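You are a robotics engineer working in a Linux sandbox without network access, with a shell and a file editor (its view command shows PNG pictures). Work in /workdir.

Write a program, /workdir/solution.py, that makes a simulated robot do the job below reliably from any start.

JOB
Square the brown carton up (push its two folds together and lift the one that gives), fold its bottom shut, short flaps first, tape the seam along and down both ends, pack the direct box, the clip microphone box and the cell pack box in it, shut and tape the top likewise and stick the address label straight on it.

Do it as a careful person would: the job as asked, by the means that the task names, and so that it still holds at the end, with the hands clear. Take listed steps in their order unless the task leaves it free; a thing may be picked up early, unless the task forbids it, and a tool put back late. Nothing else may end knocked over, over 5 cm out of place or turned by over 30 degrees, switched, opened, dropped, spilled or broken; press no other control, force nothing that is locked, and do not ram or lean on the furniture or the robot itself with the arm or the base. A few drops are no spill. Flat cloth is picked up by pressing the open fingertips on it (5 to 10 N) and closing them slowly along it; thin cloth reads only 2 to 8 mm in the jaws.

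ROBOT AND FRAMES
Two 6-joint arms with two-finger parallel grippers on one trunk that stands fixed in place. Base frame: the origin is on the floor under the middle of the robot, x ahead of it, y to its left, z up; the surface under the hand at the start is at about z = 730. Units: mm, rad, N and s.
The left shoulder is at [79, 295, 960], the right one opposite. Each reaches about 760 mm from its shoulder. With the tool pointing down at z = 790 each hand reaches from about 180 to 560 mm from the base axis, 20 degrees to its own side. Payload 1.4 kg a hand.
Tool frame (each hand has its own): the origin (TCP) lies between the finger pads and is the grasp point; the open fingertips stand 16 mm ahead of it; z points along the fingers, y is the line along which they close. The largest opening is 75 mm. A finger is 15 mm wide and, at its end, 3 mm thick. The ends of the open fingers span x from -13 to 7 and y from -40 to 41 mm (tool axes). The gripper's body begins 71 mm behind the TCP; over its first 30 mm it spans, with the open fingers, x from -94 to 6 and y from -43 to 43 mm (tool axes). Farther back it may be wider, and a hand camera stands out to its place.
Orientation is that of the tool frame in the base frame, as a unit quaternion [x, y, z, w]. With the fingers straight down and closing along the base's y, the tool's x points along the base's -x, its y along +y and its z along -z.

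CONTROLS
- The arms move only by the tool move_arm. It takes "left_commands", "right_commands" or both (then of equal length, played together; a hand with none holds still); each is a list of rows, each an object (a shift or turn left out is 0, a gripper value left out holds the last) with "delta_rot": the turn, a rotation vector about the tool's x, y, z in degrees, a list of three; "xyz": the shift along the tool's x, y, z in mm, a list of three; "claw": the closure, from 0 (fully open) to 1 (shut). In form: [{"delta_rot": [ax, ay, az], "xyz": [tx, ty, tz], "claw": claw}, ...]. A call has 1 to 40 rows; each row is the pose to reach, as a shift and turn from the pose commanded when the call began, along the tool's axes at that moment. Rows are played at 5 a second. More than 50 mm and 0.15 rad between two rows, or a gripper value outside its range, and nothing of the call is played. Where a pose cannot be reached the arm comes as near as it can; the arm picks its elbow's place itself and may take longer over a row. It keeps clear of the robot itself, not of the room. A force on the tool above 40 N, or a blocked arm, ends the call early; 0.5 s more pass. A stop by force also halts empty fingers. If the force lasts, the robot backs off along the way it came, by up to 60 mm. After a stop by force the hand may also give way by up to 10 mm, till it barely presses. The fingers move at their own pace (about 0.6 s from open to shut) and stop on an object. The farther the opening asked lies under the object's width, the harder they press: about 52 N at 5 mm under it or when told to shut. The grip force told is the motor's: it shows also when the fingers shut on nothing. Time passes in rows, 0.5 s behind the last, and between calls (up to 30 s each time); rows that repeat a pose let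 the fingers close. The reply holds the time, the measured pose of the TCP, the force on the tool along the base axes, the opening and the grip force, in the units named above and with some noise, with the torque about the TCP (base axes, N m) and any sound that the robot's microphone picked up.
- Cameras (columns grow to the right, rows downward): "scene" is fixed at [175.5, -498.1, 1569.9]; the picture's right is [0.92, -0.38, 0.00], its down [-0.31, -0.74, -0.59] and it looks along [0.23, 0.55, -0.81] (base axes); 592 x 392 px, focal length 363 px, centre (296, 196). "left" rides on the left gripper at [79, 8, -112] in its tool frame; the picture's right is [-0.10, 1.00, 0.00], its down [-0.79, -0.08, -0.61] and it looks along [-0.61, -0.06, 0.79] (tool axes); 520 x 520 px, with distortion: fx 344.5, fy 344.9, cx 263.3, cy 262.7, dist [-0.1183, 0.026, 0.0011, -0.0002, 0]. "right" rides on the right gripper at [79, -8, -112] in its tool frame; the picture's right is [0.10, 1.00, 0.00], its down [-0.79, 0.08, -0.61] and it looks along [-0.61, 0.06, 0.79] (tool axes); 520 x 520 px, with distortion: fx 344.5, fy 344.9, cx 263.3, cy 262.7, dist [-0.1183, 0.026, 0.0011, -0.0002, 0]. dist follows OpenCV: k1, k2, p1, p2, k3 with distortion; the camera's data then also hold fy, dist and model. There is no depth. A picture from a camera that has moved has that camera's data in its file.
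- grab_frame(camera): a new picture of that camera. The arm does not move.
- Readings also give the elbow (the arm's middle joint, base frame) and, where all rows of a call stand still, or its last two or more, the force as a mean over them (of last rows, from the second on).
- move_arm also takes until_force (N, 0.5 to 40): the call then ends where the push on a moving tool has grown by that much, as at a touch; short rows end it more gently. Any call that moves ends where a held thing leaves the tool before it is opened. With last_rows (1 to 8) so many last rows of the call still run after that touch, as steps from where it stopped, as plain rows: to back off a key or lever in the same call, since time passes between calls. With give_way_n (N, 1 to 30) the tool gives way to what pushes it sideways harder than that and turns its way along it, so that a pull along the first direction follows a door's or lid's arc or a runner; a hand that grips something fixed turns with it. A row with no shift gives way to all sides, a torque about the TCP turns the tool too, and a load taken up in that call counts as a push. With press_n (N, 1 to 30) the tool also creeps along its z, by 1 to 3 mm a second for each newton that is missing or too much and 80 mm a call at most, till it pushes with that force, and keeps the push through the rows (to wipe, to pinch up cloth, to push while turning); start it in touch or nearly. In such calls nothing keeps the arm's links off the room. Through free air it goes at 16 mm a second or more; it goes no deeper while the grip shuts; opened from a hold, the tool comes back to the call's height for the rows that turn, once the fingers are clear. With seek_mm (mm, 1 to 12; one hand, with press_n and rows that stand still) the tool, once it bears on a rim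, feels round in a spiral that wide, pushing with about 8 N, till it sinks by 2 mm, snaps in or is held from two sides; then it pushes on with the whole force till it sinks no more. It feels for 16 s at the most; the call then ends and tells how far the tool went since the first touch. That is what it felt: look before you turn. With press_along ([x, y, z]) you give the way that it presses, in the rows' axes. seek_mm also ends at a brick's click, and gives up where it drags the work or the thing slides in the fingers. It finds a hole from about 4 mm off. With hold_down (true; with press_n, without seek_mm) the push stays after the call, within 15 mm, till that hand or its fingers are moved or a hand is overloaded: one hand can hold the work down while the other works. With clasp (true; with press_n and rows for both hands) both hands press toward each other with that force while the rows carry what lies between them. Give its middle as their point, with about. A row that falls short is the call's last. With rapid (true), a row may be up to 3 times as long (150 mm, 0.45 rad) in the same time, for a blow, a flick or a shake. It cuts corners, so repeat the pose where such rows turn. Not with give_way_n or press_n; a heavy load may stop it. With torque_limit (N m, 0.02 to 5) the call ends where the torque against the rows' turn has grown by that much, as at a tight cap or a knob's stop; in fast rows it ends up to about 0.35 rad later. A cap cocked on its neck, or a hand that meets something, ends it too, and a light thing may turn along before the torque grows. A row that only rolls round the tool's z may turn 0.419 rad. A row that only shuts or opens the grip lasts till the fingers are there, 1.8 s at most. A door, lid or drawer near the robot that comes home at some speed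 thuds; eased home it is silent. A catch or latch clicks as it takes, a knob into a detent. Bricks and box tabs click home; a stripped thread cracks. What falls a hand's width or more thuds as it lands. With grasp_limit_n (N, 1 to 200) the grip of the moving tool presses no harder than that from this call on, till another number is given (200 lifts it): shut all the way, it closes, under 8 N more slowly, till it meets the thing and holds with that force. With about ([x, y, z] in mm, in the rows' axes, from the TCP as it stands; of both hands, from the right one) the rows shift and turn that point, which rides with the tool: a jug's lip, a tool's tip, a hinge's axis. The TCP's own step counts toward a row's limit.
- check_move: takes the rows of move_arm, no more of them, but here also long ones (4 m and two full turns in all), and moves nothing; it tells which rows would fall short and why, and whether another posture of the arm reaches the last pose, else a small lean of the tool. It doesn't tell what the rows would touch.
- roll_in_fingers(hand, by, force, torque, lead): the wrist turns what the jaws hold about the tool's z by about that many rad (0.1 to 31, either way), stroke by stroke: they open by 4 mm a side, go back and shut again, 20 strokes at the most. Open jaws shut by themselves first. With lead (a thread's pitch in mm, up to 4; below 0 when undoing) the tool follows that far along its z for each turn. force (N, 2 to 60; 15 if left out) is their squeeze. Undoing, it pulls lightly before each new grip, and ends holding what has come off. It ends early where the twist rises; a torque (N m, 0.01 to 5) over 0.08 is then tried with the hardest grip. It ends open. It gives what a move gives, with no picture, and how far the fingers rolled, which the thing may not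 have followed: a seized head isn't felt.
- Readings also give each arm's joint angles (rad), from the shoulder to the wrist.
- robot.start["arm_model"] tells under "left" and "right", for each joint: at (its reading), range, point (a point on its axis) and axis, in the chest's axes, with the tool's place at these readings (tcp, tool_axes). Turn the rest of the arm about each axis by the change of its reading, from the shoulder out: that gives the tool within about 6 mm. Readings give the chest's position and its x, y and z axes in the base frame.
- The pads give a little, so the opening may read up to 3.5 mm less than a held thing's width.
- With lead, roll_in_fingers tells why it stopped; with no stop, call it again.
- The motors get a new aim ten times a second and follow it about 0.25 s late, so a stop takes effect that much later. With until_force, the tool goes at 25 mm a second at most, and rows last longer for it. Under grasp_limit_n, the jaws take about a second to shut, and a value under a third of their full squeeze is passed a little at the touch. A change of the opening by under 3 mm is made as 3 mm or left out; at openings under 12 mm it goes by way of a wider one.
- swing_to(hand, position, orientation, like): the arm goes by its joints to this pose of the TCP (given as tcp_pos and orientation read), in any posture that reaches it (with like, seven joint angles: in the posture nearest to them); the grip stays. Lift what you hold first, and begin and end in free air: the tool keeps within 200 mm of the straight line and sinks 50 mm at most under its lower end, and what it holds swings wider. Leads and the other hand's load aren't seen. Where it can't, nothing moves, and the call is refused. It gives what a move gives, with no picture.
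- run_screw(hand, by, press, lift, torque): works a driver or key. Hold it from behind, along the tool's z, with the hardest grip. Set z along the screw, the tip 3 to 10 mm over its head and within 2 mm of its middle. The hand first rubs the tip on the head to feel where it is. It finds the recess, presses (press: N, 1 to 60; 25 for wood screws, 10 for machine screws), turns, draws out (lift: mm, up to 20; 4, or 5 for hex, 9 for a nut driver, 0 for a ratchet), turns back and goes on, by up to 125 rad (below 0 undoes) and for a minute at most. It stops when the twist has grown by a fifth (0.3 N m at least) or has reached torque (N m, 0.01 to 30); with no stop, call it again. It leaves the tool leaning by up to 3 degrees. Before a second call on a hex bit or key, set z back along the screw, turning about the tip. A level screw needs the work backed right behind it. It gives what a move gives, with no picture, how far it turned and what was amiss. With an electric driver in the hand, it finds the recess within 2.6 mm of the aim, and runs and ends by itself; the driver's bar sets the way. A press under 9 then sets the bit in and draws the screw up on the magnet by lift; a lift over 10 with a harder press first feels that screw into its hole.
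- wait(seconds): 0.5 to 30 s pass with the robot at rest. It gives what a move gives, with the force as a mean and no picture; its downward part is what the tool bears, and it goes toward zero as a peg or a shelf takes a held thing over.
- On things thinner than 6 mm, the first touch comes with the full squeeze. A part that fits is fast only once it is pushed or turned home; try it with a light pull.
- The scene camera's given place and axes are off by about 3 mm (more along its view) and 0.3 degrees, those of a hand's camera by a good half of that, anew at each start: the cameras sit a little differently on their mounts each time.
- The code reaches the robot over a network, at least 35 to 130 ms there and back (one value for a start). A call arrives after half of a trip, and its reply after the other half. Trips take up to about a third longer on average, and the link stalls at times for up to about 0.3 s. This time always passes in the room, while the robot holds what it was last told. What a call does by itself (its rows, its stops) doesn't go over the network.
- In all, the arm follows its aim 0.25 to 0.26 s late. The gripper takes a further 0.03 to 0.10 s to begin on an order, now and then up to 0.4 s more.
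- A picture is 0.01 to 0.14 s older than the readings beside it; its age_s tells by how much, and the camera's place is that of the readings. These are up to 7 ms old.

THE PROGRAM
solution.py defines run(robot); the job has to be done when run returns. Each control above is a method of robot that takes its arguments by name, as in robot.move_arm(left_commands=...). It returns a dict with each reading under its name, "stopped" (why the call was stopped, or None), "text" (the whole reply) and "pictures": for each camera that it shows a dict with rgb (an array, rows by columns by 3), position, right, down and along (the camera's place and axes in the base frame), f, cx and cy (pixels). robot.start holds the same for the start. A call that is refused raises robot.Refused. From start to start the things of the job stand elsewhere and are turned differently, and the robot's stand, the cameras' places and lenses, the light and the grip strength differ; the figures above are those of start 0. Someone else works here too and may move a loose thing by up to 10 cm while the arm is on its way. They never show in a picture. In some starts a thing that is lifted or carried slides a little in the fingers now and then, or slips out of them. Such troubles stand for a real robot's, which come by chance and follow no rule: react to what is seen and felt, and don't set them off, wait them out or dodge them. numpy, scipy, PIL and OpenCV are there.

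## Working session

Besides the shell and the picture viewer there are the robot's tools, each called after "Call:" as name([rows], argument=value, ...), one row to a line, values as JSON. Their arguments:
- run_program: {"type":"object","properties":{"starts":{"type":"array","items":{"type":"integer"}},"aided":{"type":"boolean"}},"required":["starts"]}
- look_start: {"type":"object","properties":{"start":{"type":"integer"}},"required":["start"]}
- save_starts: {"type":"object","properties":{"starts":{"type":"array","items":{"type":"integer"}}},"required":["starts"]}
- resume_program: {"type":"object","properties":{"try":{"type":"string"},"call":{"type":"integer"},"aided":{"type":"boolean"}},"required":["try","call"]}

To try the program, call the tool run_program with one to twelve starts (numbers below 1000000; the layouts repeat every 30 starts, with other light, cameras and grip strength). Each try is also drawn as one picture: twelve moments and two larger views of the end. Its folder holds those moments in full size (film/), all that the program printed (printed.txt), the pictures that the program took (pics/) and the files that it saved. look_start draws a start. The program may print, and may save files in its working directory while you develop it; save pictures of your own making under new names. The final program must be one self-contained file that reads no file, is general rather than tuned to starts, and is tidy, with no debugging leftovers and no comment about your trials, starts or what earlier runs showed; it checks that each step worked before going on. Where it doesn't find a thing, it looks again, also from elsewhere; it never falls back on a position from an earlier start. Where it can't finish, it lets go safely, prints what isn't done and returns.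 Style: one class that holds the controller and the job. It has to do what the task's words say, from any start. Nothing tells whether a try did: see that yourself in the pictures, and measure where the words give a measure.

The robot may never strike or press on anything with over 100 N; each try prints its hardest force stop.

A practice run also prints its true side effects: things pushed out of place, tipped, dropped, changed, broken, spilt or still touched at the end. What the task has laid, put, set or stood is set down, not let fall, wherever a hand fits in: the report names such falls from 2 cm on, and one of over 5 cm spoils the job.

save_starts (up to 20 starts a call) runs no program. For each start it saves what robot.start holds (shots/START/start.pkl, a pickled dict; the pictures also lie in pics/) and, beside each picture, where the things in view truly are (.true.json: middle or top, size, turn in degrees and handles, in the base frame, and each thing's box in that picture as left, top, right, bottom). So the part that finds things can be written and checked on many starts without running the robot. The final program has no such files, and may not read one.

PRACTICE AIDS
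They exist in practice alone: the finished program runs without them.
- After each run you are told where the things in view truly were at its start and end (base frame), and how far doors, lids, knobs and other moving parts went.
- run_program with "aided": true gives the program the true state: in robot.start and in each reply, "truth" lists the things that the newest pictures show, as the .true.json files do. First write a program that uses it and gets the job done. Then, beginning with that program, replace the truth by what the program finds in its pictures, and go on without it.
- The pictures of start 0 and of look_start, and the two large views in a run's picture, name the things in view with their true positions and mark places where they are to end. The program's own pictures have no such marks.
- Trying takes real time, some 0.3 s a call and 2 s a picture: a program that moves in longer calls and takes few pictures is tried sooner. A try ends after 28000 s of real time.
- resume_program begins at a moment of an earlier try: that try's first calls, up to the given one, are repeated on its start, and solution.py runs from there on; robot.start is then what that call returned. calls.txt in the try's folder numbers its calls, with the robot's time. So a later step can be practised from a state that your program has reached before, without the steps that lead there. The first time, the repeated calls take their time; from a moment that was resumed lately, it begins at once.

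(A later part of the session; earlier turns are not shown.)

```bash
cd /workdir; cat src/c_vision.py src/a_pictures.py
```

```text
    # --------------------------------------------------------------------------------------------- seeing

    def picture(self, camera):
        return self.view_of(camera, self.robot.grab_frame(camera=camera)['pictures'][camera])

    def view_of(self, camera, shot):
        """A picture without distortion, balanced on the grey of the table, and all that tells where it was taken."""
        rgb, f, c = shot['rgb'], vec(shot['f'], shot.get('fy', shot['f'])), vec(shot['cx'], shot['cy'])
        if 'dist' in shot:
            rgb = cv2.undistort(rgb, np.array([[f[0], 0, c[0]], [0, f[1], c[1]], [0, 0, 1]]), vec(*shot['dist']))
        given = vec(*shot['position']), np.array([shot['right'], shot['down'], shot['along']]).T
        view = SimpleNamespace(camera=camera, f=f, c=c, given=given, tints={}, hidden=np.zeros(rgb.shape[:2], np.uint8),
                               joints={hand: self.joints(hand) for hand in HANDS},
                               widths={hand: self.reply[hand + '_width'] for hand in HANDS})
        self.place_camera(view)
        self.mask_robot(view)
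        rgb = cv2.GaussianBlur(rgb.astype(np.float32), (0, 0), 0.6)
        rows, columns = np.nonzero(view.hidden[::4, ::4] == 0)
        rays = np.c_[(4 * np.c_[columns, rows] - c) / f, np.ones(len(rows))] @ view.R.T
        ground = view.p + rays * (view.p[2] - TABLE) / np.maximum(-rays[:, 2:], 1e-3)
        pixels = rgb[4 * rows, 4 * columns] + 1
        weight = np.where((np.abs(ground[:, :2] - (450, -100)) < (220, 520)).all(1), 1, 0.05) * (pixels.min(1) > 55)
        grey = np.ones(3)
        for limit in (0.25, 0.15, 0.08):
            neutral = weight * ((pixels / grey).min(1) > (1 - limit) * (pixels / grey).max(1)) + 1e-9
            grey = np.average(pixels, 0, neutral)
        view.hsv = cv2.cvtColor((rgb / grey).astype(np.float32), cv2.COLOR_RGB2HSV)
        return view

    def place_camera(self, view):
        error, pose = self.error[view.camera][-6:], view.given
        if view.camera in HANDS:
            q = view.joints[view.camera]
            pose = compose(self.forward(view.camera, q)[1:], compose(invert(chain(view.camera, q)[2:]), pose))
        view.p, view.R = compose(pose, (error[3:], turn(error[:3])))

    def mask_robot(self, view):
        view.hidden[:] = 0
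        for hand in HANDS:
            q, half = view.joints[hand], view.widths[hand] / 2
            balls = self.balls(hand, q, 2 * half, load=None)
            _, p, R = self.forward(hand, q)
            for side in (-1, 1):
                finger = [(x, side * y, z) for xs, ys, z in (((7, -10), (half - 1, half + 5), 17),
                                                             ((7, -94), (half - 1, half + 40), -62))
                          for x in xs for y in ys]
                paint(view.hidden, view, p + np.array(finger) @ R.T)
            if hand == view.camera:
                view.hidden[int(view.c[1] + 0.3 * view.f[1]):] = 1
                balls = balls[:9]
            depth = (balls[:, :3] - view.p) @ view.R[:, 2]
            for ball, distance in zip(balls[depth > 30], depth[depth > 30]):
                centre = project(view, ball[:3])
                if np.abs(centre - view.c).max() < 900:
                    radius = (ball[3] + 8) * view.f[0] / distance * np.linalg.norm(ball[:3] - view.p) / distance
                    cv2.circle(view.hidden, tuple(int(v) for v in centre), int(radius), 1, -1)
        view.hidden[:] = cv2.dilate(view.hidden, np.ones((7, 7), np.uint8))

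    def evidence(self, view, thing):
        """The thing's colour in a picture; NaN where the robot or a nearer thing is in the way."""
        hidden = np.zeros_like(view.hidden)
        distance = np.linalg.norm(thing.p - view.p)
        for other in self.things.values():
            for piece in parts_of(other, hidden=True) if other.name != thing.name else []:
                points = corners(piece)
                nearer = np.linalg.norm(piece.centre - view.p) < distance and points[:, 2].max() > thing.p[2]
                if nearer or thing.name == 'table':
                    paint(hidden, view, points)
        hidden = cv2.dilate(hidden, np.ones((3, 3), np.uint8)) | view.hidden
        return np.where(hidden, np.nan, tint(view, thing.colour)[0]).astype(np.float32)

    def search(self, thing, views, low, high, yaws, step):
        """Puts a thing on the table where the pictures best show it, within a range of x, y and added yaw."""
        pieces = parts_of(thing)
        spacing = np.sqrt(sum(np.prod(np.sort(2 * piece.half)[1:]) for piece in pieces) / 70)
        inside = np.vstack([lattice(piece, spacing, 4) for piece in pieces]) - thing.p
        hull = cv2.convexHull(inside[:, :2].astype(np.float32))[:, 0]
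        rim = np.vstack([np.linspace(a, b, 2 + int(np.linalg.norm(a - b) / spacing))[1:]
                         + unit(b - a)[::-1] * (1, -1) * (10 + step) for a, b in zip(hull, np.roll(hull, -1, 0))])
        probes = np.vstack([inside, np.c_[rim, np.full(len(rim), TABLE - thing.p[2])]])
        shares = [self.evidence(view, thing) for view in views]

        def mean_share(points):
            values = np.array([sample(share, project(view, points)) for view, share in zip(views, shares)])
            return np.nansum(values, 0), np.isfinite(values).sum(0)

        places = np.array([(x, y, thing.p[2]) for x in np.arange(low[0], high[0] + 1, step)
                           for y in np.arange(low[1], high[1] + 1, step)])
        taken = self.obstacles(('table', 'leaflet', thing.name))
        free = gaps(np.c_[places, np.full(len(places), 12)][:, None], taken) > 0
        places = places[free] if free.any() and thing.name in BOXES else places
        total, count = mean_share(places[:, None] + inside[::len(inside) // 12 + 1])
        places = places[np.argsort(-total.sum(1) / (count.sum(1) + 3))[:500]]
        scores = []
        for yaw in yaws:
            total, count = mean_share(places[:, None] + probes @ rz(yaw).T)
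            inner, outer = slice(len(inside)), slice(len(inside), None)
            scores.append(total[:, inner].sum(1) / (count[:, inner].sum(1) + 0.15 * len(inside))
                          - 0.6 * (total[:, outer].sum(1) + 1) / (count[:, outer].sum(1) + 3))
        yaw, place = np.unravel_index(np.argmax(scores), np.shape(scores))
        thing.p, thing.R = places[place], rz(yaws[yaw]) @ thing.R
        return np.max(scores)

    def stand(self, thing):
        """Lowers or lifts a thing onto the table."""
        thing.p = thing.p + (TABLE - points_of(thing)[:, 2].min()) * UP

    def fit(self, things, views, reaches, bend=None, calibrate=False, spread=(40, 40, 0, 0, 0, 15)):
        """Moves things till their outlines lie on the edges in the pictures, which are sought within each reach.

        spread tells how far a thing may shift and turn: along the base's axes, or those of the tool that holds it.
        bend tells the same of the carton's angles. With calibrate the errors of arms and cameras are fitted too.
        Each thing is told the share of its visible outline that matches, and the doubt that is left of its pose.
        """
        before = [copy.copy(thing) for thing in things]
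        bend = np.zeros(9) if bend is None else np.asarray(bend, float)
        spreads = [np.r_[spread, bend if thing.shape is not None else []] for thing in things]
        spreads += [ARM_SPREAD, ARM_SPREAD, SCENE_SPREAD] if calibrate else []
        cuts, sigma = np.cumsum([len(s) for s in spreads])[:-1], np.concatenate(spreads)
        x, free = np.zeros(len(sigma)), np.flatnonzero(sigma)
        if calibrate:
            x[cuts[-3]:] = np.concatenate([self.error[camera] for camera in HANDS + ('scene',)]) / sigma[cuts[-3]:]

        def adopt(values):
            values = np.split(values * sigma, cuts)
            for thing, old, change in zip(things, before, values):
                axes = self.pose(thing.holder)[1] if thing.holder else np.eye(3)
                thing.p, thing.R = old.p + axes @ change[:3], turn(axes @ np.radians(change[3:6])) @ old.R
                if thing.shape is not None:
                    thing.shape = old.shape + change[6:]
                    self.stand(thing)
            if calibrate:
                self.error = dict(zip(HANDS + ('scene',), values[-3:]))
                for view in views:
                    self.place_camera(view)

        def misses(values):
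            adopt(values)
            points = [points_of(thing) for thing in things]
            return np.concatenate([np.zeros(0)] + [
                ((project(view, points[k][a] * (1 - share) + points[k][b] * share) - target) * normal).sum(1)
                for k, view, a, b, share, target, normal in matches])

        for reach in reaches:
            matches, visible = [], np.zeros(len(things))
            for (k, thing), view in itertools.product(enumerate(things), views):
                a, b, share, pixel, normal = outline(view, thing, 4 if view.camera == 'scene' else 8)
                if len(a):
                    colour = self.evidence(view, thing)
                    visible[k] += np.isfinite(sample(colour, pixel - 2 * normal) + sample(colour, pixel + 2 * normal)).sum()
                    zoom = np.clip(view.f[0] / np.linalg.norm(thing.p - view.p), 1, 2.5)
                    offset = edge_offsets(colour, tint(view, thing.colour)[1], pixel, normal,
                                          int(reach * zoom) if view.camera in HANDS else max(3, reach // 3))
                    target, good = pixel + offset[:, None] * normal, np.isfinite(offset)
                    matches.append((k, view, a[good], b[good], share[good], target[good], normal[good] / zoom))
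            miss = misses(x)
            slope = np.array([misses(x + 0.01 * np.eye(len(x))[i]) - miss for i in free]).T / 0.01
            change = np.zeros(len(free))
            for scale in np.geomspace(reach / 1.5, max(0.8, reach / 8), 8):
                weighted = slope.T / (1 + ((miss + slope @ change) / scale) ** 2) ** 2 / max(2, reach / 3) ** 2
                information = weighted @ slope + np.eye(len(free))
                change = -np.linalg.solve(information, weighted @ miss + x[free])
            x[free] += change
            miss = misses(x)
        owner = np.concatenate([np.zeros(0)] + [np.full(len(match[2]), match[0]) for match in matches])
        doubt = np.zeros(len(x))
        doubt[free] = np.sqrt(np.diag(np.linalg.inv(information))) * sigma[free]
        for k, (thing, own) in enumerate(zip(things, np.split(doubt, cuts))):
            thing.match = (np.abs(miss[owner == k]) < (3 if thing.holder else 2)).sum() / (visible[k] + 3)
            thing.doubt = np.linalg.norm(own[:6])
            if thing.holder:
                thing.grip = compose(invert(self.pose(thing.holder)), (thing.p, thing.R))

    def fit_best(self, thing, views, starts, **options):
        """Fits a thing from each of some poses, and keeps the fit that matches best."""
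        fits = []
        for p, R in starts:
            fits.append(copy.copy(thing))
            fits[-1].p, fits[-1].R = p, R
            self.fit(fits[-1:], views, (18, 9, 4), **options)
        vars(thing).update(vars(max(fits, key=lambda fitted: fitted.match)))

    def slot_side(self, views):
        """Above 0 if the flat carton's upper flaps part on the side where they should."""
        carton, darkness = self.things['carton'], np.zeros(2)
        for view, (k, x) in itertools.product(views, enumerate((30, -30))):
            strip = np.array([[(x + dx, 6, z) for dx in range(-12, 13, 2)] for z in (-110, -90, -70, 70, 90, 110)])
            value = np.where(view.hidden, np.nan, view.hsv[..., 2]).astype(np.float32)
            value = sample(value, project(view, carton.p + strip @ carton.R.T))
            darkness[k] += np.nansum(np.maximum(0.85 - value.min(1) / np.median(value, 1), 0))
        return darkness[0] - darkness[1]

    def recognise(self, views):
        """Finds all things in the survey's pictures, and with them the errors of the arms and cameras."""
        scene = [view for view in views if view.camera == 'scene']
        carton = new_thing('carton', 'brown', [], TABLE, np.r_[2.0, np.zeros(8)])
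        carton.R = ON_ITS_FRONT
        self.stand(carton)
        wanted = [(carton, 180, 10, 15), (new_thing('gun', 'gun', GUN, TABLE + 29, extra=GUN_NOSE), 360, 10, 12)]
        wanted += [(new_thing(name, colour, [part((0, 0, 0), size / 2)], TABLE + size[2] / 2), 180, 15, 8)
                   for name, (colour, size) in BOXES.items()]

        def find(thing, period, turn_step, step, pictures, least):
            if self.search(thing, pictures, (200, -750), (900, 480), np.arange(0, period, turn_step), step) > least:
                self.things[thing.name] = thing

        self.things, self.unseen = {}, []
        for entry in wanted:
            find(*entry, scene, 0.45)
        if 'carton' not in self.things:
            find(*wanted[0], views, 0)
        self.fit(list(self.things.values()), scene, (24, 12, 6))
        self.fit(list(self.things.values()), views, (48, 36, 24, 12), calibrate=True, spread=(5, 5, 0, 0, 0, 3))
        for view in views:
            self.mask_robot(view)
        for entry in wanted:
            if entry[0].name not in self.things or entry[0].match < 0.55:
                find(*entry, views, 0.2)
        if self.slot_side(views) < 0:
            carton.R = rz(180) @ carton.R
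        self.fit(list(self.things.values()), views, (12, 6, 4, 3), calibrate=True)
        self.find_fittings(views)

    def find_fittings(self, views):
        """Finds the feeder with the side on which the label leaves it, the leaflet and the table's near left corner."""
        feeder = self.things['feeder'] = new_thing('feeder', 'dark', FEEDER, TABLE + 37.5, extra=FEEDER_LIP)
        self.search(feeder, views, (250, -600), (950, 500), np.arange(0, 90, 10), 12)
        self.fit_best(feeder, views, [(feeder.p, rz(yaw) @ feeder.R) for yaw in (0, 30, 60)])
        feeder.R = max((rz(yaw) @ feeder.R for yaw in range(0, 360, 90)), key=lambda R: self.label_share(views, R))
        self.fit([feeder], views, (9, 6, 4))
        leaflet = new_thing('leaflet', 'print', LEAFLET, TABLE + 133, extra=LEAFLET_STAND)
        self.search(leaflet, views, (600, -600), (1050, 200), np.arange(-32, 33, 8), 25)
        self.search(leaflet, views, leaflet.p - 30, leaflet.p + 30, np.arange(-6, 7, 2), 6)
        self.things['leaflet'] = leaflet
        self.table = new_thing('table', 'pale', [part((250, -450, 0), (250, 450, 0.1))], TABLE)
        self.search(self.table, views, (100, 200), (450, 750), np.arange(-24, 25, 4), 20)
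        self.fit([self.table], views, (36, 18, 9, 4))
        self.unseen = [part(self.table.p + self.table.R @ vec(780, 0, 0), (100, 1500, 900), self.table.R)]

    def label_share(self, views, R):
        """How pale the place is where the label lies on a feeder that has these axes."""
        points = self.things['feeder'].p + (lattice(LABEL[0], 8, 6) + LABEL_ON_FEEDER) @ R.T
        points = points[np.linalg.norm(points - self.things['feeder'].p, axis=1) < 68]
        values = np.array([sample(np.where(view.hidden, np.nan, tint(view, 'pale')[0]).astype(np.float32),
                                  project(view, points)) for view in views])
        return np.nansum(values) / (np.isfinite(values).sum() + 1)

    def mount(self, hand):
        """Pose of a hand's camera in its tool frame."""
        shot = self.robot.start['pictures'][hand]
        axes = np.array([shot['right'], shot['down'], shot['along']]).T
        return compose(invert(chain(hand, self.joints(hand))[2:]), (vec(*shot['position']), axes))

    def viewpoints(self, hand, target, near, far, count=600):
        """Free postures from which a hand's camera sees a point beside its fingers."""
        place, axes = self.mounts[hand]
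        heading, pitch, lean, roll, distance = self.random.uniform(
            (-35, -10, -35, -90, near), (35, 85, 35, 90, far), (count, 5)).T
        R = rz(bearing(target - SHOULDER[hand]) + heading) @ ry(-pitch) @ rx(lean) @ rz(roll) @ DOWN
        ray = R @ axes @ unit(vec(0, -0.36, 1))
        q = self.inverse(hand, (target - ray * distance[:, None] - R @ place, R))
        q = q[(slack(q) > 0.08) & (ray[:, 2] < -0.45)]
        return q[(self.clearance(hand, q) > 28) & (self.apart(hand, q) > 70)] if len(q) else q

    def survey_views(self):
        """Pictures of the whole table from postures that differ as much as possible."""
        targets = {'left': [(400, 350), (600, 200), (400, 150), (620, 0), (450, 0), (350, -100), (500, -150),
                            (400, -200), (450, -80)],
                   'right': [(420, -520), (520, -450), (680, -300), (400, -350), (330, -220), (520, -220),
                             (420, -150), (660, -80), (450, -30)]}
        self.rest(*HANDS)
        views = [self.picture('scene')]
        for hand in HANDS:
            used = [self.aim[hand]]
            for x, y in targets[hand]:
                q = self.viewpoints(hand, vec(x, y, TABLE), 280, 450)
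                if len(q):
                    novelty = np.linalg.norm((q[:, None] - used) * vec(0.3, 1, 1, 1, 1.5, 0.6), axis=-1).min(1)
                    used.append(q[novelty.argmax()])
                    self.travel(hand, used[-1], hold=3)
                    views.append(self.picture(hand))
            views.append(self.picture('scene'))
            self.rest(hand)
        return views

    def survey(self):
        """Looks the table over, once more if a thing is missing."""
        views = []
        for _ in range(2):
            views += self.survey_views()
            self.recognise(views)
            missing = [name for name in ('carton', 'gun', 'feeder', *BOXES)
                       if name not in self.things or self.things[name].match < 0.35]
            if not missing:
                return
        raise RuntimeError('not found: ' + ', '.join(missing))

    def cameras_on(self, thing):
        """The cameras that have a thing before them."""
        cameras = ['scene']
        for hand in HANDS:
            place, axes = compose(self.pose(hand), self.mounts[hand])
            local = (points_of(thing) - place) @ axes
            if ((np.abs(local[:, :2]).max(1) < 0.75 * local[:, 2]) & (local[:, 1] < 0.25 * local[:, 2])).mean() > 0.2:
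                cameras.append(hand)
        return cameras

    def place(self, thing, views, bend=None, around=130, doubt=3.5):
        """Fits a thing where it was or, failing that, around there; leaves it as it was if it isn't seen well."""
        old = copy.copy(thing)
        if bend is None and thing.shape is not None and thing.shape[SHEAR] > 20:
            bend = [2.5] + [1.5] * 8
        self.fit([thing], views, (18, 9, 4), bend)
        if thing.match < 0.6:
            near = copy.copy(thing)
            vars(thing).update(vars(old))
            span = 180 if around > 200 and thing.name == 'gun' else 90 if around > 200 or thing.name in BOXES else 40
            self.search(thing, views, old.p - around, old.p + around, np.arange(-span, span + 1, 10), 9)
            self.fit([thing], views, (18, 9, 4), bend)
            if thing.match < near.match + 0.1:
                vars(thing).update(vars(near))
        if thing.match > 0.42 and thing.doubt < doubt:
            return True
        vars(thing).update(vars(old))
        return False

    def glance(self, name, bend=None):
        """Looks for a thing without moving; tells whether it was seen."""
        thing = self.things[name]
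        return self.place(thing, [self.picture(camera) for camera in self.cameras_on(thing)], bend)

    def close_view(self, hand, target):
        """A picture of a point by a hand's camera, from the nearest posture that has it in view; or none."""
        q = self.viewpoints(hand, target, 230, 420)
        if not len(q) or self.load(hand):
            return []
        self.travel(hand, q[np.linalg.norm(q - self.aim[hand], axis=1).argmin()], hold=3)
        return [self.picture(hand)]

    def views_around(self, target):
        """Pictures of a point by both hands, and by the scene camera with the arms out of the way."""
        views = []
        for hand in HANDS:
            views += self.close_view(hand, target)
            self.rest(hand)
        return views + [self.picture('scene')]

    def look(self, name, bend=None):
        """Finds where a thing is now, from other places and farther around if a glance won't do."""
        thing = self.things[name]
        if self.glance(name, bend):
            return thing
        for around in (130, 400):
            if self.place(thing, self.views_around(thing.p), bend, around):
                return thing
        raise RuntimeError(f'the {name} is not to be seen')

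    def review(self):
        """Checks in a picture of the scene whether things have been moved."""
        views = [self.picture('scene')]
        for name, thing in self.things.items():
            if name not in ('leaflet', *self.packed) and not thing.holder:
                old = copy.copy(thing)
                seen = self.place(thing, views, doubt=10) and thing.match > 0.55
                if not seen or np.linalg.norm(points_of(thing) - points_of(old), axis=1).mean() < 12:
                    vars(thing).update(vars(old))

    def best_guess(self, guesses, views, bend=None):
        """Seeks each guess at how a thing lies, and gives the index of the best one if it is good; the first counts more."""
        worth = [guess.match if self.place(guess, views, bend, 260) else 0 for guess in guesses]
        worth[0] *= 1.15
        if max(worth) < 0.5:
            raise RuntimeError(f'the {guesses[0].name} is not to be seen')
        return np.argmax(worth)

    def find_carton(self):
        """Finds the carton after a mishap, in which it may have tipped over or sprung open or shut."""
        carton, (c, Y) = self.things['carton'], self.frame()
        if self.glance('carton') and carton.match > 0.75:
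            return
        ways = [(self.turns, carton.shape)]
        if self.turns == LYING:
            ways += [(LYING, np.r_[shear, np.zeros(8)]) for shear in (2, 25, 55, 90)]
        if carton.shape[SHEAR] > 75 and not self.packed:
            ways += [(turns, carton.shape) for turns in (self.turns - 1, self.turns + 1) if LYING <= turns <= UPRIGHT]
        guesses = [self.posed_carton(turns, c, Y, shape) for turns, shape in ways]
        best = self.best_guess(guesses, self.views_around(c), [8] + [6] * 8)
        self.turns, self.things['carton'] = ways[best][0], guesses[best]

    def find_fallen(self, name):
        """Finds a thing that has left the hand; a box may lie on another side now, or in the carton."""
        thing = self.things[name]
        guesses = [copy.copy(thing)]
        if name in BOXES:
            half = thing.parts[0].half[[0, 2, 1]]
            guesses.append(new_thing(name, thing.colour, [part((0, 0, 0), half)], 0))
            guesses[1].p, guesses[1].R = level(thing.p, TABLE + half[2]), thing.R
            if self.turns == UPRIGHT and self.in_carton(name):
                self.packed.append(name)
                return
        self.things[name] = guesses[self.best_guess(guesses, self.views_around(thing.p))]

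    def approach(self, name, poses, width, bend=None):
        """Takes the hands to poses by a thing, and again if it then shows that the thing has been moved."""
        for _ in range(4):
            before = points_of(self.things[name])
            for hand, pose in poses().items():
                self.travel(hand, pose, width.get(hand), hold=2)
            if not self.glance(name, bend) or np.abs(points_of(self.things[name]) - before).mean() < 6:
                return
        raise RuntimeError(f'the {name} does not stay in its place')


# --------------------------------------------------------------------------------------------- pictures

# Hue, its tolerance, and the least and most saturation of each colour.
COLOURS = {'brown': (32, 13, 0.19, 0.66), 'orange': (24, 11, 0.49, 2), 'purple': (265, 28, 0.17, 2),
           'green': (137, 40, 0.17, 2), 'blue': (215, 22, 0.3, 2)}


def ramp(x, middle, width):
    return np.clip((x - middle) / width + 0.5, 0, 1)


def project(view, points):
    local = (points - view.p) @ view.R
    return local[..., :2] / np.maximum(local[..., 2:], 1.0) * view.f + view.c


def sample(image, pixels):
    """Image values at pixel places of any shape; NaN outside."""
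    flat = np.clip(pixels.reshape(-1, 2), -9, 9999).astype(np.float32)
    rows = np.resize(flat, (len(flat) // 512 + 1, 512, 2))
    values = cv2.remap(image, rows, None, cv2.INTER_LINEAR, borderValue=np.nan)
    return values.ravel()[:len(flat)].reshape(pixels.shape[:-1])


def paint(mask, view, points):
    """Fills the outline of some points; gives the indices of its corners, or none if it is behind the camera."""
    if ((points - view.p) @ view.R[:, 2]).min() < 15:
        return []
    pixels = project(view, points).astype(np.float32)
    hull = cv2.convexHull(pixels, returnPoints=False)[:, 0]
    cv2.fillConvexPoly(mask, (pixels[hull] * 8).round().astype(np.int32), 1, shift=3)
    return hull


def tint(view, colour):
    """How much each pixel has a colour, and a measure that falls evenly across that colour's edges."""
    if colour not in view.tints:
        hue, saturation, value = cv2.split(view.hsv)
        if colour in COLOURS:
            middle, span, least, most = COLOURS[colour]
            share = (ramp(span, np.abs(wrap(hue - middle)), 0.4 * span) * ramp(saturation, least, 0.12)
                     * ramp(most, saturation, 0.12))
            view.tints[colour] = share, saturation * np.sqrt(value)
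        elif colour == 'gun':
            view.tints[colour] = np.maximum(tint(view, 'orange')[0], tint(view, 'blue')[0]), tint(view, 'blue')[1]
        elif colour == 'dark':
            view.tints[colour] = ramp(0.56, value, 0.15) * ramp(0.4, saturation, 0.1), -value
        elif colour == 'pale':
            view.tints[colour] = ramp(value, 0.6, 0.15) * ramp(0.17, saturation, 0.1), -saturation
        else:
            fine = np.abs(cv2.GaussianBlur(value, (0, 0), 0.8) - cv2.GaussianBlur(value, (0, 0), 2.5))
            busy = cv2.blur(ramp(fine, 0.035, 0.03), (9, 9) if view.camera == 'scene' else (21, 21))
            view.tints[colour] = ramp(busy, 0.2, 0.3), value
    return view.tints[colour]


def outline(view, thing, spacing=7):
    """Places on a thing's outline: two corners of the thing, the share between them, pixel and outward normal."""
    mask = np.zeros(view.hidden.shape, np.uint8)
    points, edges, first = [], [], 0
    for piece in parts_of(thing):
        points.append(corners(piece))
        hull = paint(mask, view, points[-1])
        edges += [(first + a, first + b) for a, b in zip(hull, np.roll(hull, -1))]
        first += len(points[-1])
    points = np.vstack(points)
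    a, b = np.array(edges, int).reshape(-1, 2).T
    along = project(view, points[b]) - project(view, points[a])
    length = np.linalg.norm(along, axis=1)
    counts = np.where(length > 4, np.clip(length / spacing, 1, 80), 0).astype(int)
    edge = np.repeat(np.arange(len(a)), counts)
    share = ((np.arange(len(edge)) - (np.cumsum(counts) - counts)[edge] + 0.5) / counts[edge])[:, None]
    a, b, normal = a[edge], b[edge], along[edge, ::-1] * (1, -1) / length[edge, None]
    pixel = project(view, points[a] * (1 - share) + points[b] * share)
    keep = sample(mask.astype(np.float32), pixel + 2 * normal) < 0.3
    return a[keep], b[keep], share[keep], pixel[keep], normal[keep]


def edge_offsets(share, level, pixel, normal, reach):
    """How far out along each normal a colour ends; NaN where it does not."""
    k = 2 + reach // 12
    offsets = np.arange(-reach - k, reach + k + 1)
    line = pixel[:, None] + offsets[:, None] * normal[:, None]
    means = np.lib.stride_tricks.sliding_window_view(sample(share, line), k, axis=1).mean(-1)
    drop = np.nan_to_num(means[:, :-k - 1] - means[:, k + 1:])
    best = (drop * (1 - 0.4 * (offsets[k:-k] / reach) ** 2)).argmax(1)
    rows = np.arange(len(pixel))
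    near = np.nan_to_num(sample(level, line)[rows[:, None], best[:, None] + k + np.arange(-2, 3)])
    fall = np.maximum(-np.diff(near), 1e-6) ** 2
    found = offsets[best + k] + fall @ np.arange(-1.5, 2) / fall.sum(1) + 0.4
    return np.where(drop[rows, best] > 0.45, found, np.nan)
```

```bash
cd /workdir; cat src/d_stations.py src/e_handling.py
```

```text
    # ---------------------------------------------------------------------------------- places to work at

    def frame(self):
        """The carton's middle and heading."""
        carton = self.things['carton']
        return carton.p, rz(bearing(carton.R[:, 0]) - 90)

    def posed_carton(self, turns, c, Y, shape):
        """A copy of the carton after so many quarter turns away from the robot."""
        carton = copy.copy(self.things['carton'])
        carton.p, carton.R, carton.shape = c, Y @ ry(90 * turns) @ ON_ITS_FRONT, vec(*shape)
        self.stand(carton)
        return carton

    def set_carton(self, turns, c, Y, shape):
        self.turns, self.things['carton'] = turns, self.posed_carton(turns, c, Y, shape)

    def on_table(self, points):
        """How far inside the table's front and left edges the outermost point lies."""
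        local = (points - self.table.p) @ self.table.R
        return np.minimum(local[..., 0], -local[..., 1]).min(-1)

    def ease(self, hand, poses, width, skip=(), load=None):
        """For each pose, the smaller of the arm's clearance and its joints' slack (1 mm for 0.01 rad)."""
        q = self.inverse(hand, (np.array([p for p, _ in poses]), np.array([R for _, R in poses])))
        ease = 100 * slack(q)
        good = ease > -10
        if good.any():
            ease[good] = np.minimum(ease[good], self.clearance(hand, q[good], skip, width, load))
        return ease

    def rehearsal(self, station, c, Y):
        """The outermost tool poses (hand, poses, width, load) and the shapes of the carton in the work at a place."""
        gun = self.things['gun'], invert(GUN_WORK)
        straight, keys, cartons = np.r_[90, np.zeros(8)], [], []

        def tipping(middle):
            keys.append(('right', [at_fork(middle, Y, 0, 58, depth, 5) for depth in (-35, 28)], 45, None))

        def sliding(middle):
            keys.extend((hand, [astride(hand, level(middle, z) + Y @ vec(-44, 0, 0), Y, 52, 42, 15)
                                for z in (800, 900)], WIDEST, None) for hand in HANDS)

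        if station == 'square':
            tube = level(c, TABLE + 74) + Y @ vec(0, 70, 0)
            keys += [(hand, [at_fold(hand, c, Y, 10, z) for z in (4, 70)], FOLD_WIDTH[hand], None) for hand in HANDS]
            keys.append(('right', [in_notch(tube + Y @ vec(0, -100, -70), Y, a)[0] for a in (60, 100, 135)], 60, None))
            tipping(tube)
            cartons = [self.posed_carton(LYING, c + Y @ vec(0, y, 0), Y, np.r_[shear, np.zeros(8)])
                       for y, shear in ((0, 2), (70, 90), (120, 135))]
        for turns in {'tape': STANDING, 'pack': [UPRIGHT]}.get(station, []):
            middle = level(c, STANDING[turns])
            cartons.append(self.posed_carton(turns, middle, Y, np.r_[90, [90 * (turns == UPRIGHT)] * 4, np.zeros(4)]))
            for hand in HANDS:
                folds = [on_short_flap(hand, middle, Y, *a)[0] for a in ((0, 56, 25), (90,), (145,))]
                if station == 'pack':
                    folds += [on_short_flap(hand, middle, Y, 0, 35, 65)[0], inside_short_flap(hand, middle, Y, 0)[0]]
                else:
                    folds += [on_long_flap(hand, middle, Y, *a)[0] for a in ((0, 80, 30), (90,))]
                keys.append((hand, folds, 0, None))
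            if turns == UPRIGHT:
                sliding(middle)
            if station == 'tape':
                keys.append(('left', [on_both_flaps(middle, Y, 48)[0], over_the_gun(middle, Y, 0),
                                      over_the_gun(middle, Y, 50)], 40, None))
                way = ((-150, -50, 80), (-116, -50, 80), (-86, 18, 76), (20, 12, 35), (88, 12, 3), (119, -55, 3),
                       (220, -55, 45))
                keys.append(('right', [compose(gun_at(middle, Y, vec(3, y, z), raised), GUN_WORK)
                                       for y, z, raised in way], 22, gun))
        if station == 'tape':
            keys += [(hand, [astride(hand, level(c, 851) + Y @ vec(-44, 0, 0), Y, 62, 45, 15),
                             astride(hand, level(c, 848) + Y @ vec(15, 0, 0), Y, -10, 45, 15)], WIDEST, None)
                     for hand in HANDS]
            tube = level(c, TABLE + 74) + Y @ vec(15, 0, 0)
            tipping(tube)
            keys.append(('right', [at_fork(level(c, STANDING[INVERTED] + 8), Y, 90, 0, 28)], 0, None))
            cartons.append(self.posed_carton(LYING_AGAIN, tube, Y, np.r_[90, [90] * 4, np.zeros(4)]))
        if station == 'pack':
            cartons.append(self.posed_carton(UPRIGHT, c, Y, np.r_[90, [90] * 4, -60, -60, 0, 0]))
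            keys += [('left', [self.packing_pose(name, level(c, STANDING[UPRIGHT]), Y, up)[0] for up in (6, 95)],
                      60, None) for name in BOXES]
        return keys, cartons

    def comfort(self, station, c, Y, skip=()):
        """The least room, slack and support that a place offers for its work."""
        keys, cartons = self.rehearsal(station, c, Y)
        skip = ('table', 'carton', *BOXES, *skip)
        eases = [self.ease(hand, poses, width, skip + ('gun',) * bool(load), load).min()
                 for hand, poses, width, load in keys]
        for carton in cartons:
            points = np.vstack([lattice(piece, 70) for piece in parts_of(carton)])
            eases += [gaps(np.c_[points, np.zeros(len(points))], self.obstacles(skip)),
                      self.on_table(carton.p[None]) - (65 if station == 'square' else 55)]
        return min(eases)

    def best_place(self, station, wanted, skip=(), enough=18):
        """The most comfortable place for a station, and of good ones the nearest to the wanted x, y and yaw."""
        def worth(x):
            return (min(self.comfort(station, level(x, TABLE), rz(x[2]), skip), enough)
                    - 0.03 * np.linalg.norm((x - wanted) * (1, 1, 3)))

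        starts = [wanted + (dx, dy, 0) for dx in (0, -35, 40) for dy in (0, -60, 60)]
        scores = [worth(x) for x in starts]
        best, score = starts[np.argmax(scores)], max(scores)
        for size in (24, 24, 12, 12, 6):
            for step in np.vstack([np.eye(3), -np.eye(3)]) * (size, size, size / 3):
                value = worth(best + step)
                if value > score:
                    best, score = best + step, value
        return level(best, TABLE), rz(best[2])

    def choose_stations(self):
        """Settles where the carton is squared, taped and packed; the gun and the boxes will make way."""
        self.stations['tape'] = self.best_place('tape', vec(440, -110, 3), ['gun'])
        self.stations['pack'] = self.best_place('pack', vec(410, 45, 0), ['gun'])
        self.stations['square'] = self.frame()
        if self.comfort('square', *self.frame(), ['gun']) < 10:
            self.stations['square'] = self.best_place('square', vec(440, -160, 0), ['gun'], 25)

    def reserved(self, stations):
        """Balls that fill the room which the arms and the carton need at these stations."""
        balls, cartons = [], []
        for station in stations:
            keys, shapes = self.rehearsal(station, *self.stations[station])
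            cartons += shapes
            for hand, poses, width, load in keys:
                for pose in poses:
                    q = self.inverse(hand, pose)
                    balls += [] if np.isnan(q).any() else [self.balls(hand, q, width, load)]
        if 'square' in stations:
            (a, A), (b, B) = self.frame(), self.stations['square']
            spin = wrap(bearing(B[:, 0]) - bearing(A[:, 0]))
            cartons += [self.posed_carton(LYING, a + (b - a) * share, rz(spin * part_way) @ A, self.things['carton'].shape)
                        for share in (0, 1) for part_way in np.linspace(0, 1, 1 + int(abs(spin) / 15))]
        points = np.vstack([lattice(piece, 50) for carton in cartons for piece in parts_of(carton)])
        balls = np.vstack(balls + [np.c_[points, np.full(len(points), 8)]])
        return balls[balls[:, 2] - balls[:, 3] < TABLE + 85]

    def room_for(self, thing, reserved):
        """How far a thing is from the reserved room, from all other things and from the table's edges."""
        pieces = parts_of(thing, hidden=True)
        points = np.vstack([lattice(piece, 30) for piece in pieces])
        others = self.obstacles(('table', 'carton', thing.name))
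        return min(gaps(reserved, pieces), gaps(np.c_[points, np.zeros(len(points))], others) - 8,
                   self.on_table(points) + 8)

    def free_places(self, thing, reserved, xs, ys, yaws):
        """Copies of a thing at places on the table, each with its room, if it has any."""
        places = []
        for x, y in itertools.product(xs, ys):
            ball = vec(x, y, thing.p[2], 20)[None]
            if ball_gaps(ball, reserved) < 0 or self.on_table(ball[:, :3]) < 25:
                continue
            near = reserved[np.linalg.norm(reserved[:, :2] - (x, y), axis=1) < 260]
            for yaw in yaws:
                moved = copy.copy(thing)
                moved.p, moved.R = ball[0, :3], rz(yaw)
                places.append((self.room_for(moved, near if len(near) else reserved), moved))
        return [place for place in places if place[0] > -10]

    # ------------------------------------------------------------------------------- taking and setting down

    def holding(self, hand, width):
        return abs(self.reply[hand + '_width'] - width) < 9 and self.reply[hand + '_gripper_force'] > 4

    def bearing_load(self, hand, pose, *loads):
        """The aim for a pose with the weight of what the hand holds, and further loads."""
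        thing = self.load(hand)
        if thing:
            weight = 3.5 if thing.name == 'gun' else 1.5
            loads += ((compose(compose(pose, thing.grip), (vec(25 * (thing.name == 'gun'), 0, 0), np.eye(3)))[0], weight * UP),)
        return self.pushing(hand, pose, *loads) if loads else pose

    def check_grip(self, hand):
        """Looks whether the hand's load has slid between the pads, and if so measures how it lies now."""
        thing = self.load(hand)
        if not self.holding(hand, thing.girth):
            raise RuntimeError(f'the {thing.name} has left the hand')
        views, old = [self.picture(hand)], copy.copy(thing)
        self.fit([thing], views, (12, 6, 4), spread=(8, 2, 3, 1, 4, 3))
        if thing.match < 0.5:
            p, R = self.pose(hand)
            swings = [turn(R[:, 1] * np.radians(angle)) for angle in (0, -20, 20, -45, 45)]
            starts = [(p + swing @ (old.p + along * old.R[:, 0] - p), swing @ old.R)
                      for swing in swings for along in (0, -30, 30, 60, 90)]
            self.fit_best(thing, views + [self.picture('scene')], starts, spread=(20, 2, 12, 1, 10, 3))
        slid = np.linalg.norm(thing.p - old.p) > 4 or angle_between(thing.R, old.R) > 6
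        if not slid or thing.match < 0.5 or thing.doubt > 12:
            thing.p, thing.R, thing.grip = old.p, old.R, old.grip

    def take(self, hand, name, grip, girth, force):
        """Takes a thing from the table with a grip given in its frame, and lifts it."""
        thing, opening = self.things[name], opening_for(name, girth)

        def at(up):
            return shifted(compose((thing.p, thing.R), grip), up * UP)

        self.approach(name, lambda: {hand: at(60)}, {hand: opening})
        self.move({hand: at(22)}, hold=1)
        self.move({hand: shifted(at(0), self.settle(hand, at(22)))}, step=10, hold=1)
        self.grip(hand, 0, grasp_limit_n=force)
        lifts = at(12), at(LIFT)
        thing.holder, thing.girth, thing.origin = hand, girth, (thing.p, thing.R)
        self.homes.setdefault(name, thing.origin)
        measured = compose(invert(self.pose(hand)), thing.origin)[0]
        thing.grip = vec(measured[0], invert(grip)[0][1], measured[2]), invert(grip)[1]
        if not self.holding(hand, girth):
            raise RuntimeError(f'the fingers have missed the {name}')
        self.move({hand: [self.bearing_load(hand, pose) for pose in lifts]}, step=12, hold=2)
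        self.check_grip(hand)
        return thing

    def set_down(self, hand, place):
        """Sets the hand's load down on the table with a pose, and leaves it."""
        thing = self.load(hand)

        def at(up):
            return shifted(compose(place, invert(thing.grip)), up * UP)

        self.travel(hand, self.bearing_load(hand, at(LIFT)), hold=2)
        self.check_grip(hand)
        self.move({hand: self.bearing_load(hand, at(12))}, step=15, hold=1)
        self.move({hand: at(-1)}, step=5, hold=2)
        self.grip(hand, opening_for(thing.name, thing.girth))
        thing.holder, thing.p, thing.R = None, *place
        self.move({hand: at(60)}, hold=1)
        self.glance(thing.name)

    def grip_ease(self, hand, thing, grips, opening, skip=()):
        """For each grip, how easily a hand gets to a thing with it and away again."""
        poses = [shifted(compose((thing.p, thing.R), grip), up * UP) for grip in grips for up in (0, 60)]
        ease = self.ease(hand, poses, opening, (thing.name, 'table', *skip))
        ground = [(p + hand_balls(hand, opening)[:12, :3] @ R.T)[:, 2].min() - TABLE - 20 for p, R in poses[::2]]
        return np.minimum(ease.reshape(-1, 2).min(1), ground)

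    # -------------------------------------------------------------------------------------- clearing the way

    def packing_pose(self, name, c, Y, up):
        """The left tool's pose, and the box's, with a box so high over its place in the upright carton."""
        (x, y), offset, lean = PACKING[name]
        box = self.things[name]
        tilt = rx(np.interp(up, (95, 185), (0, -12))) @ ry(np.interp(up, (14, 185), (lean, 0)))
        place = c + Y @ vec(x, y, box.parts[0].half[2] - 45 + up), Y @ tilt @ rz(90)
        return compose(place, box_grip(box, 180, 0, offset, 11)[0]), place

    def packing_grips(self, box):
        return [box_grip(box, yaw, 0, PACKING[box.name][1], 11)[0] for yaw in (180, 0)]

    def readiness(self, box):
        """How easily the left hand could take a box for packing, with the open carton at its packing place."""
        present = self.things['carton']
        self.things['carton'] = self.posed_carton(UPRIGHT, *self.stations['pack'], np.r_[90, [90] * 4, -40, -40, 0, 0])
        ease = self.grip_ease('left', box, self.packing_grips(box), 2 * box.parts[0].half[1] + 20).max()
        self.things['carton'] = present
        return ease

    def transfer_plan(self, hand, box, places):
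        """The best (worth, grip, girth, place) to take a box to one of some (worth, box) places with a hand."""
        yaws = range(0, 360, 90 if box.parts[0].half[0] < 32 else 180)
        grips = [box_grip(box, yaw, pitch, 0, 18) + (abs(pitch),)
                 for yaw in yaws for pitch in (0, 12, -12, 24, -24, 36, -36, 45, -45, 52, -52, 60, -60)]
        opening = min(WIDEST, max(girth for _, girth, _ in grips) + 20)
        start = self.grip_ease(hand, box, [grip for grip, _, _ in grips], opening)
        usable = [k for k in np.argsort(-start)[:8] if start[k] > -1]
        plans = []
        for worth, place in places[:40] if usable else []:
            for spin in yaws if len(yaws) == 2 else (0, 180):
                turned = copy.copy(place)
                turned.R = place.R @ rz(spin)
                end = self.grip_ease(hand, turned, [grips[k][0] for k in usable], opening)
                plans += [(min(start[k], there, 12) + worth - 0.05 * grips[k][2], *grips[k][:2], (turned.p, turned.R))
                          for k, there in zip(usable, end) if there > -1]
        return max(plans, key=lambda plan: plan[0], default=None)

    def transfer(self, hand, name, plan):
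        self.take(hand, name, *plan[1:3], 25)
        self.set_down(hand, plan[3])

    def parking_places(self, box, reserved):
        """Places for a box that are out of the way and handy for packing, the best first."""
        places = self.free_places(box, reserved, range(230, 560, 30), range(170, 520, 30), range(0, 180, 30))
        places = sorted(places, key=lambda place: -min(place[0], 25))[:160]
        places = [(min(room, self.readiness(moved), 20) + 0.02 * moved.p[1], moved) for room, moved in places]
        return sorted(places, key=lambda place: -place[0])

    def park_boxes(self):
        """Moves each box that is in the way, or not handy for packing, to the left."""
        reserved = self.reserved(self.stations if self.things['carton'].shape[SHEAR] < 20 else ['pack'])
        waiting = [name for name in BOXES if name not in self.packed]
        for _ in range(3 * len(waiting) + 1):
            state = {name: min(self.room_for(self.things[name], reserved), self.readiness(self.things[name]))
                     for name in waiting}
            for name in sorted(waiting, key=lambda name: -self.things[name].p[1]):
                box = self.things[name]
                if state[name] > 8:
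                    continue
                places = [place for place in self.parking_places(box, reserved) if place[0] > state[name] + 12]
                plan = self.transfer_plan('left', box, places)
                if plan:
                    self.transfer('left', name, plan)
                    break
                plan = self.relay_plan(box) if places else None
                if plan:
                    self.transfer('right', name, plan)
                    self.rest('right')
                    break
            else:
                return

    def relay_plan(self, box):
        """A plan for the right hand to bring a box to where the left one gets it well."""
        points = np.vstack([lattice(piece, 40) for piece in parts_of(self.things['carton'])])
        places = self.free_places(box, np.c_[points, np.full(len(points), 8)], range(280, 620, 40), range(-160, 240, 40),
                                  range(0, 180, 45))
        grips = [box_grip(box, yaw, pitch, 0, 18)[0] for yaw in (0, 180) for pitch in (0, 24)]
        places = [(min(room, self.grip_ease('left', moved, grips, WIDEST).max(), 12) - 0.01 * moved.p[1], moved)
                  for room, moved in places if room > 5 and np.linalg.norm(moved.p - box.p) > 50]
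        return self.transfer_plan('right', box, sorted([p for p in places if p[0] > 4], key=lambda place: -place[0]))

    def carrying(self, place):
        """The ease of the best grip for carrying the gun to a place, and that grip."""
        gun, there = self.things['gun'], copy.copy(self.things['gun'])
        there.p, there.R = place
        ease = np.minimum(self.grip_ease('right', gun, GUN_CARRY, 66), self.grip_ease('right', there, GUN_CARRY, 66))
        best = np.argmax(np.minimum(ease, 14) - 0.5 * np.arange(len(ease)))
        return ease[best], GUN_CARRY[best]

    def carry_gun(self, place):
        self.take('right', 'gun', self.carrying(place)[1], 22, 200)
        self.set_down('right', place)

    def ready_gun(self):
        """Turns the gun to where the right hand can take it for work, clear of the carton's stations."""
        gun = self.things['gun']
        reserved = self.reserved(self.stations if self.things['carton'].shape[SHEAR] < 20 else ['tape'])

        def worth(room, placed):
            return min(room, self.grip_ease('right', placed, [GUN_WORK], 66)[0], 20)

        if worth(self.room_for(gun, reserved), gun) < min(self.gun_worth - 6, 6):
            places = self.free_places(gun, reserved, range(300, 600, 30), range(-680, -330, 30), range(20, 120, 10))
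            places = sorted([(worth(*place), place[1]) for place in places], key=lambda place: -place[0])[:60]
            places = [(min(value, self.carrying((placed.p, placed.R))[0] + 8), placed) for value, placed in places]
            value, best = max(places, default=(-99, None),
                              key=lambda place: place[0] - 0.01 * np.linalg.norm(place[1].p - gun.p))
            if value < -5:
                raise RuntimeError('there is no place for the gun')
            self.carry_gun((best.p, best.R))
            self.gun_worth = value
            self.rest('right')

    def return_gun(self):
        home = self.homes['gun']
        for _ in range(3):
            gun = self.look('gun')
            if np.linalg.norm(gun.p - home[0]) < 20 and angle_between(gun.R, home[1]) < 10:
                return
            self.carry_gun(home)
        raise RuntimeError('the gun is not back in its place')

    # --------------------------------------------------------------------------------- moving the flat carton

    def push_poses(self, c, yaw, pushes, lean, flip):
        """Poses of a hand whose two fingertips make each push, at its start and after each third."""
        point, way, track, spin = pushes
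        turned = rz(yaw + spin)
        points = level(c, TABLE + 4.5) + track @ rz(yaw).T + (turned @ point[:, None, :, None])[..., 0]
        R = turned @ rz(way)[:, None] @ ry(lean) @ rz(180 * (not flip)) @ DOWN
        return points - R @ vec(-9 if flip else 6, 0, 16), R

    def push_options(self, c, yaw, pushes):
        """The pushes that can be made on the flat carton at a place: index, hand, lean, flip and where it ends."""
        _, _, track, spin = pushes
        middles = level(c, TABLE + 8) + track @ rz(yaw).T
        rim = np.vstack([lattice(part((0, 0, 0), half), 35) * side + shift for side in (1, -1)
                         for half, shift in (((0, 171, 0), vec(121 * side, 0, 0)), ((121, 0, 0), vec(0, 171 * side, 0)))])
        rims = middles[..., None, :] + rim @ np.swapaxes(rz(yaw + spin), -1, -2)
        room = gaps(np.concatenate([rims, 0 * rims[..., :1]], -1), self.obstacles(('table', 'carton')))
        support = self.on_table(middles[..., None, :])
        good = ((room[:, 1:].min(1) > np.minimum(room[:, 0] - 1, 12))
                & (support[:, 1:].min(1) > np.minimum(support[:, 0] - 1, 70)))
        ways = [(hand, lean, flip) for hand in HANDS
                for lean, flip in ((0, 0), (-20, 0), (15, 0), (-20, 1), (30, 0), (-40, 0), (-40, 1))]
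        poses = [(hand, self.push_poses(c, yaw, pushes, lean, flip)) for hand, lean, flip in ways]
        postures = np.array([self.inverse(hand, pose) for hand, pose in poses])
        above = np.array([self.inverse(hand, (p[:, ::3] + 45 * UP, R[:, ::3])) for hand, (p, R) in poses])
        easy = np.minimum(slack(np.concatenate([postures, above], 2)).min(-1), 0.3)
        easy -= 0.005 * (np.arange(len(ways))[:, None] % 7)
        chosen, options = easy.argmax(0), []
        for hand in HANDS:
            picked = [k for k in np.flatnonzero(good & (easy.max(0) > 0.12)) if ways[chosen[k]][0] == hand]
            if picked:
                free = self.clearance(hand, postures[chosen[picked], picked][:, ::3], ('table', 'carton'), WIDEST)
                options += [(k, *ways[chosen[k]], middles[k, -1], yaw + spin[k, -1])
                            for k, room in zip(picked, free.min(1)) if room > 16]
        return options

    def next_push(self, pushes):
        """The first push of the best series that a beam search finds toward the squaring place."""
        goal, heading = self.stations['square']

        def miss(c, yaw):
            return np.linalg.norm((c - goal)[:2]) + 3 * abs(wrap(yaw - bearing(heading[:, 0])))

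        c, Y = self.frame()
        beam = [(miss(c, bearing(Y[:, 0])), None, c, bearing(Y[:, 0]))]
        best = beam[0][:2]
        for depth in range(1, 10):
            reached = {}
            for _, first, c, yaw in beam:
                for option in self.push_options(c, yaw, pushes):
                    end = option[-2:]
                    reached.setdefault(tuple(np.r_[end[0][:2] / 25, end[1] / 10].round()), (miss(*end), first or option, *end))
            beam = sorted(reached.values(), key=lambda entry: entry[0])[:8]
            if beam and beam[0][0] + 10 * depth < best[0]:
                best = beam[0][0] + 10 * depth, beam[0][1]
            if not beam or best[0] < 10 * depth + 22:
                break
        return best[1]

    def move_flat_carton(self):
        """Pushes the flat carton about by its edges till it lies well for squaring."""
        pushes = flat_pushes()
        wanted = min(self.comfort('square', *self.stations['square']) - 5, 10)
        for _ in range(20):
            option = None if self.comfort('square', *self.frame()) > wanted else self.next_push(pushes)
            if option is None:
                return
            index, hand, lean, flip = option[:4]

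            def track(back=0, up=0):
                c, Y = self.frame()
                points, R = self.push_poses(c, bearing(Y[:, 0]), pushes, lean, flip)
                return [(p + up * UP - back * Y @ rz(pushes[1][index])[:, 0], axes) for p, axes in zip(points[index], R[index])]

            self.approach('carton', lambda: {hand: track(14, 40)[0]}, {hand: WIDEST})
            self.move({hand: track(11, 3)[0]}, step=12, hold=1)
            lead = self.settle(hand, track(11, 3)[0])
            self.move({hand: [shifted(pose, lead) for pose in track()]}, step=10, hold=2)
            self.move({hand: shifted(self.aimed(hand), 45 * UP + 6 * unit(track()[-2][0] - track()[-1][0]))}, step=12, hold=1)
            self.set_carton(LYING, option[4], rz(option[5]), self.things['carton'].shape)
            self.look('carton')
```

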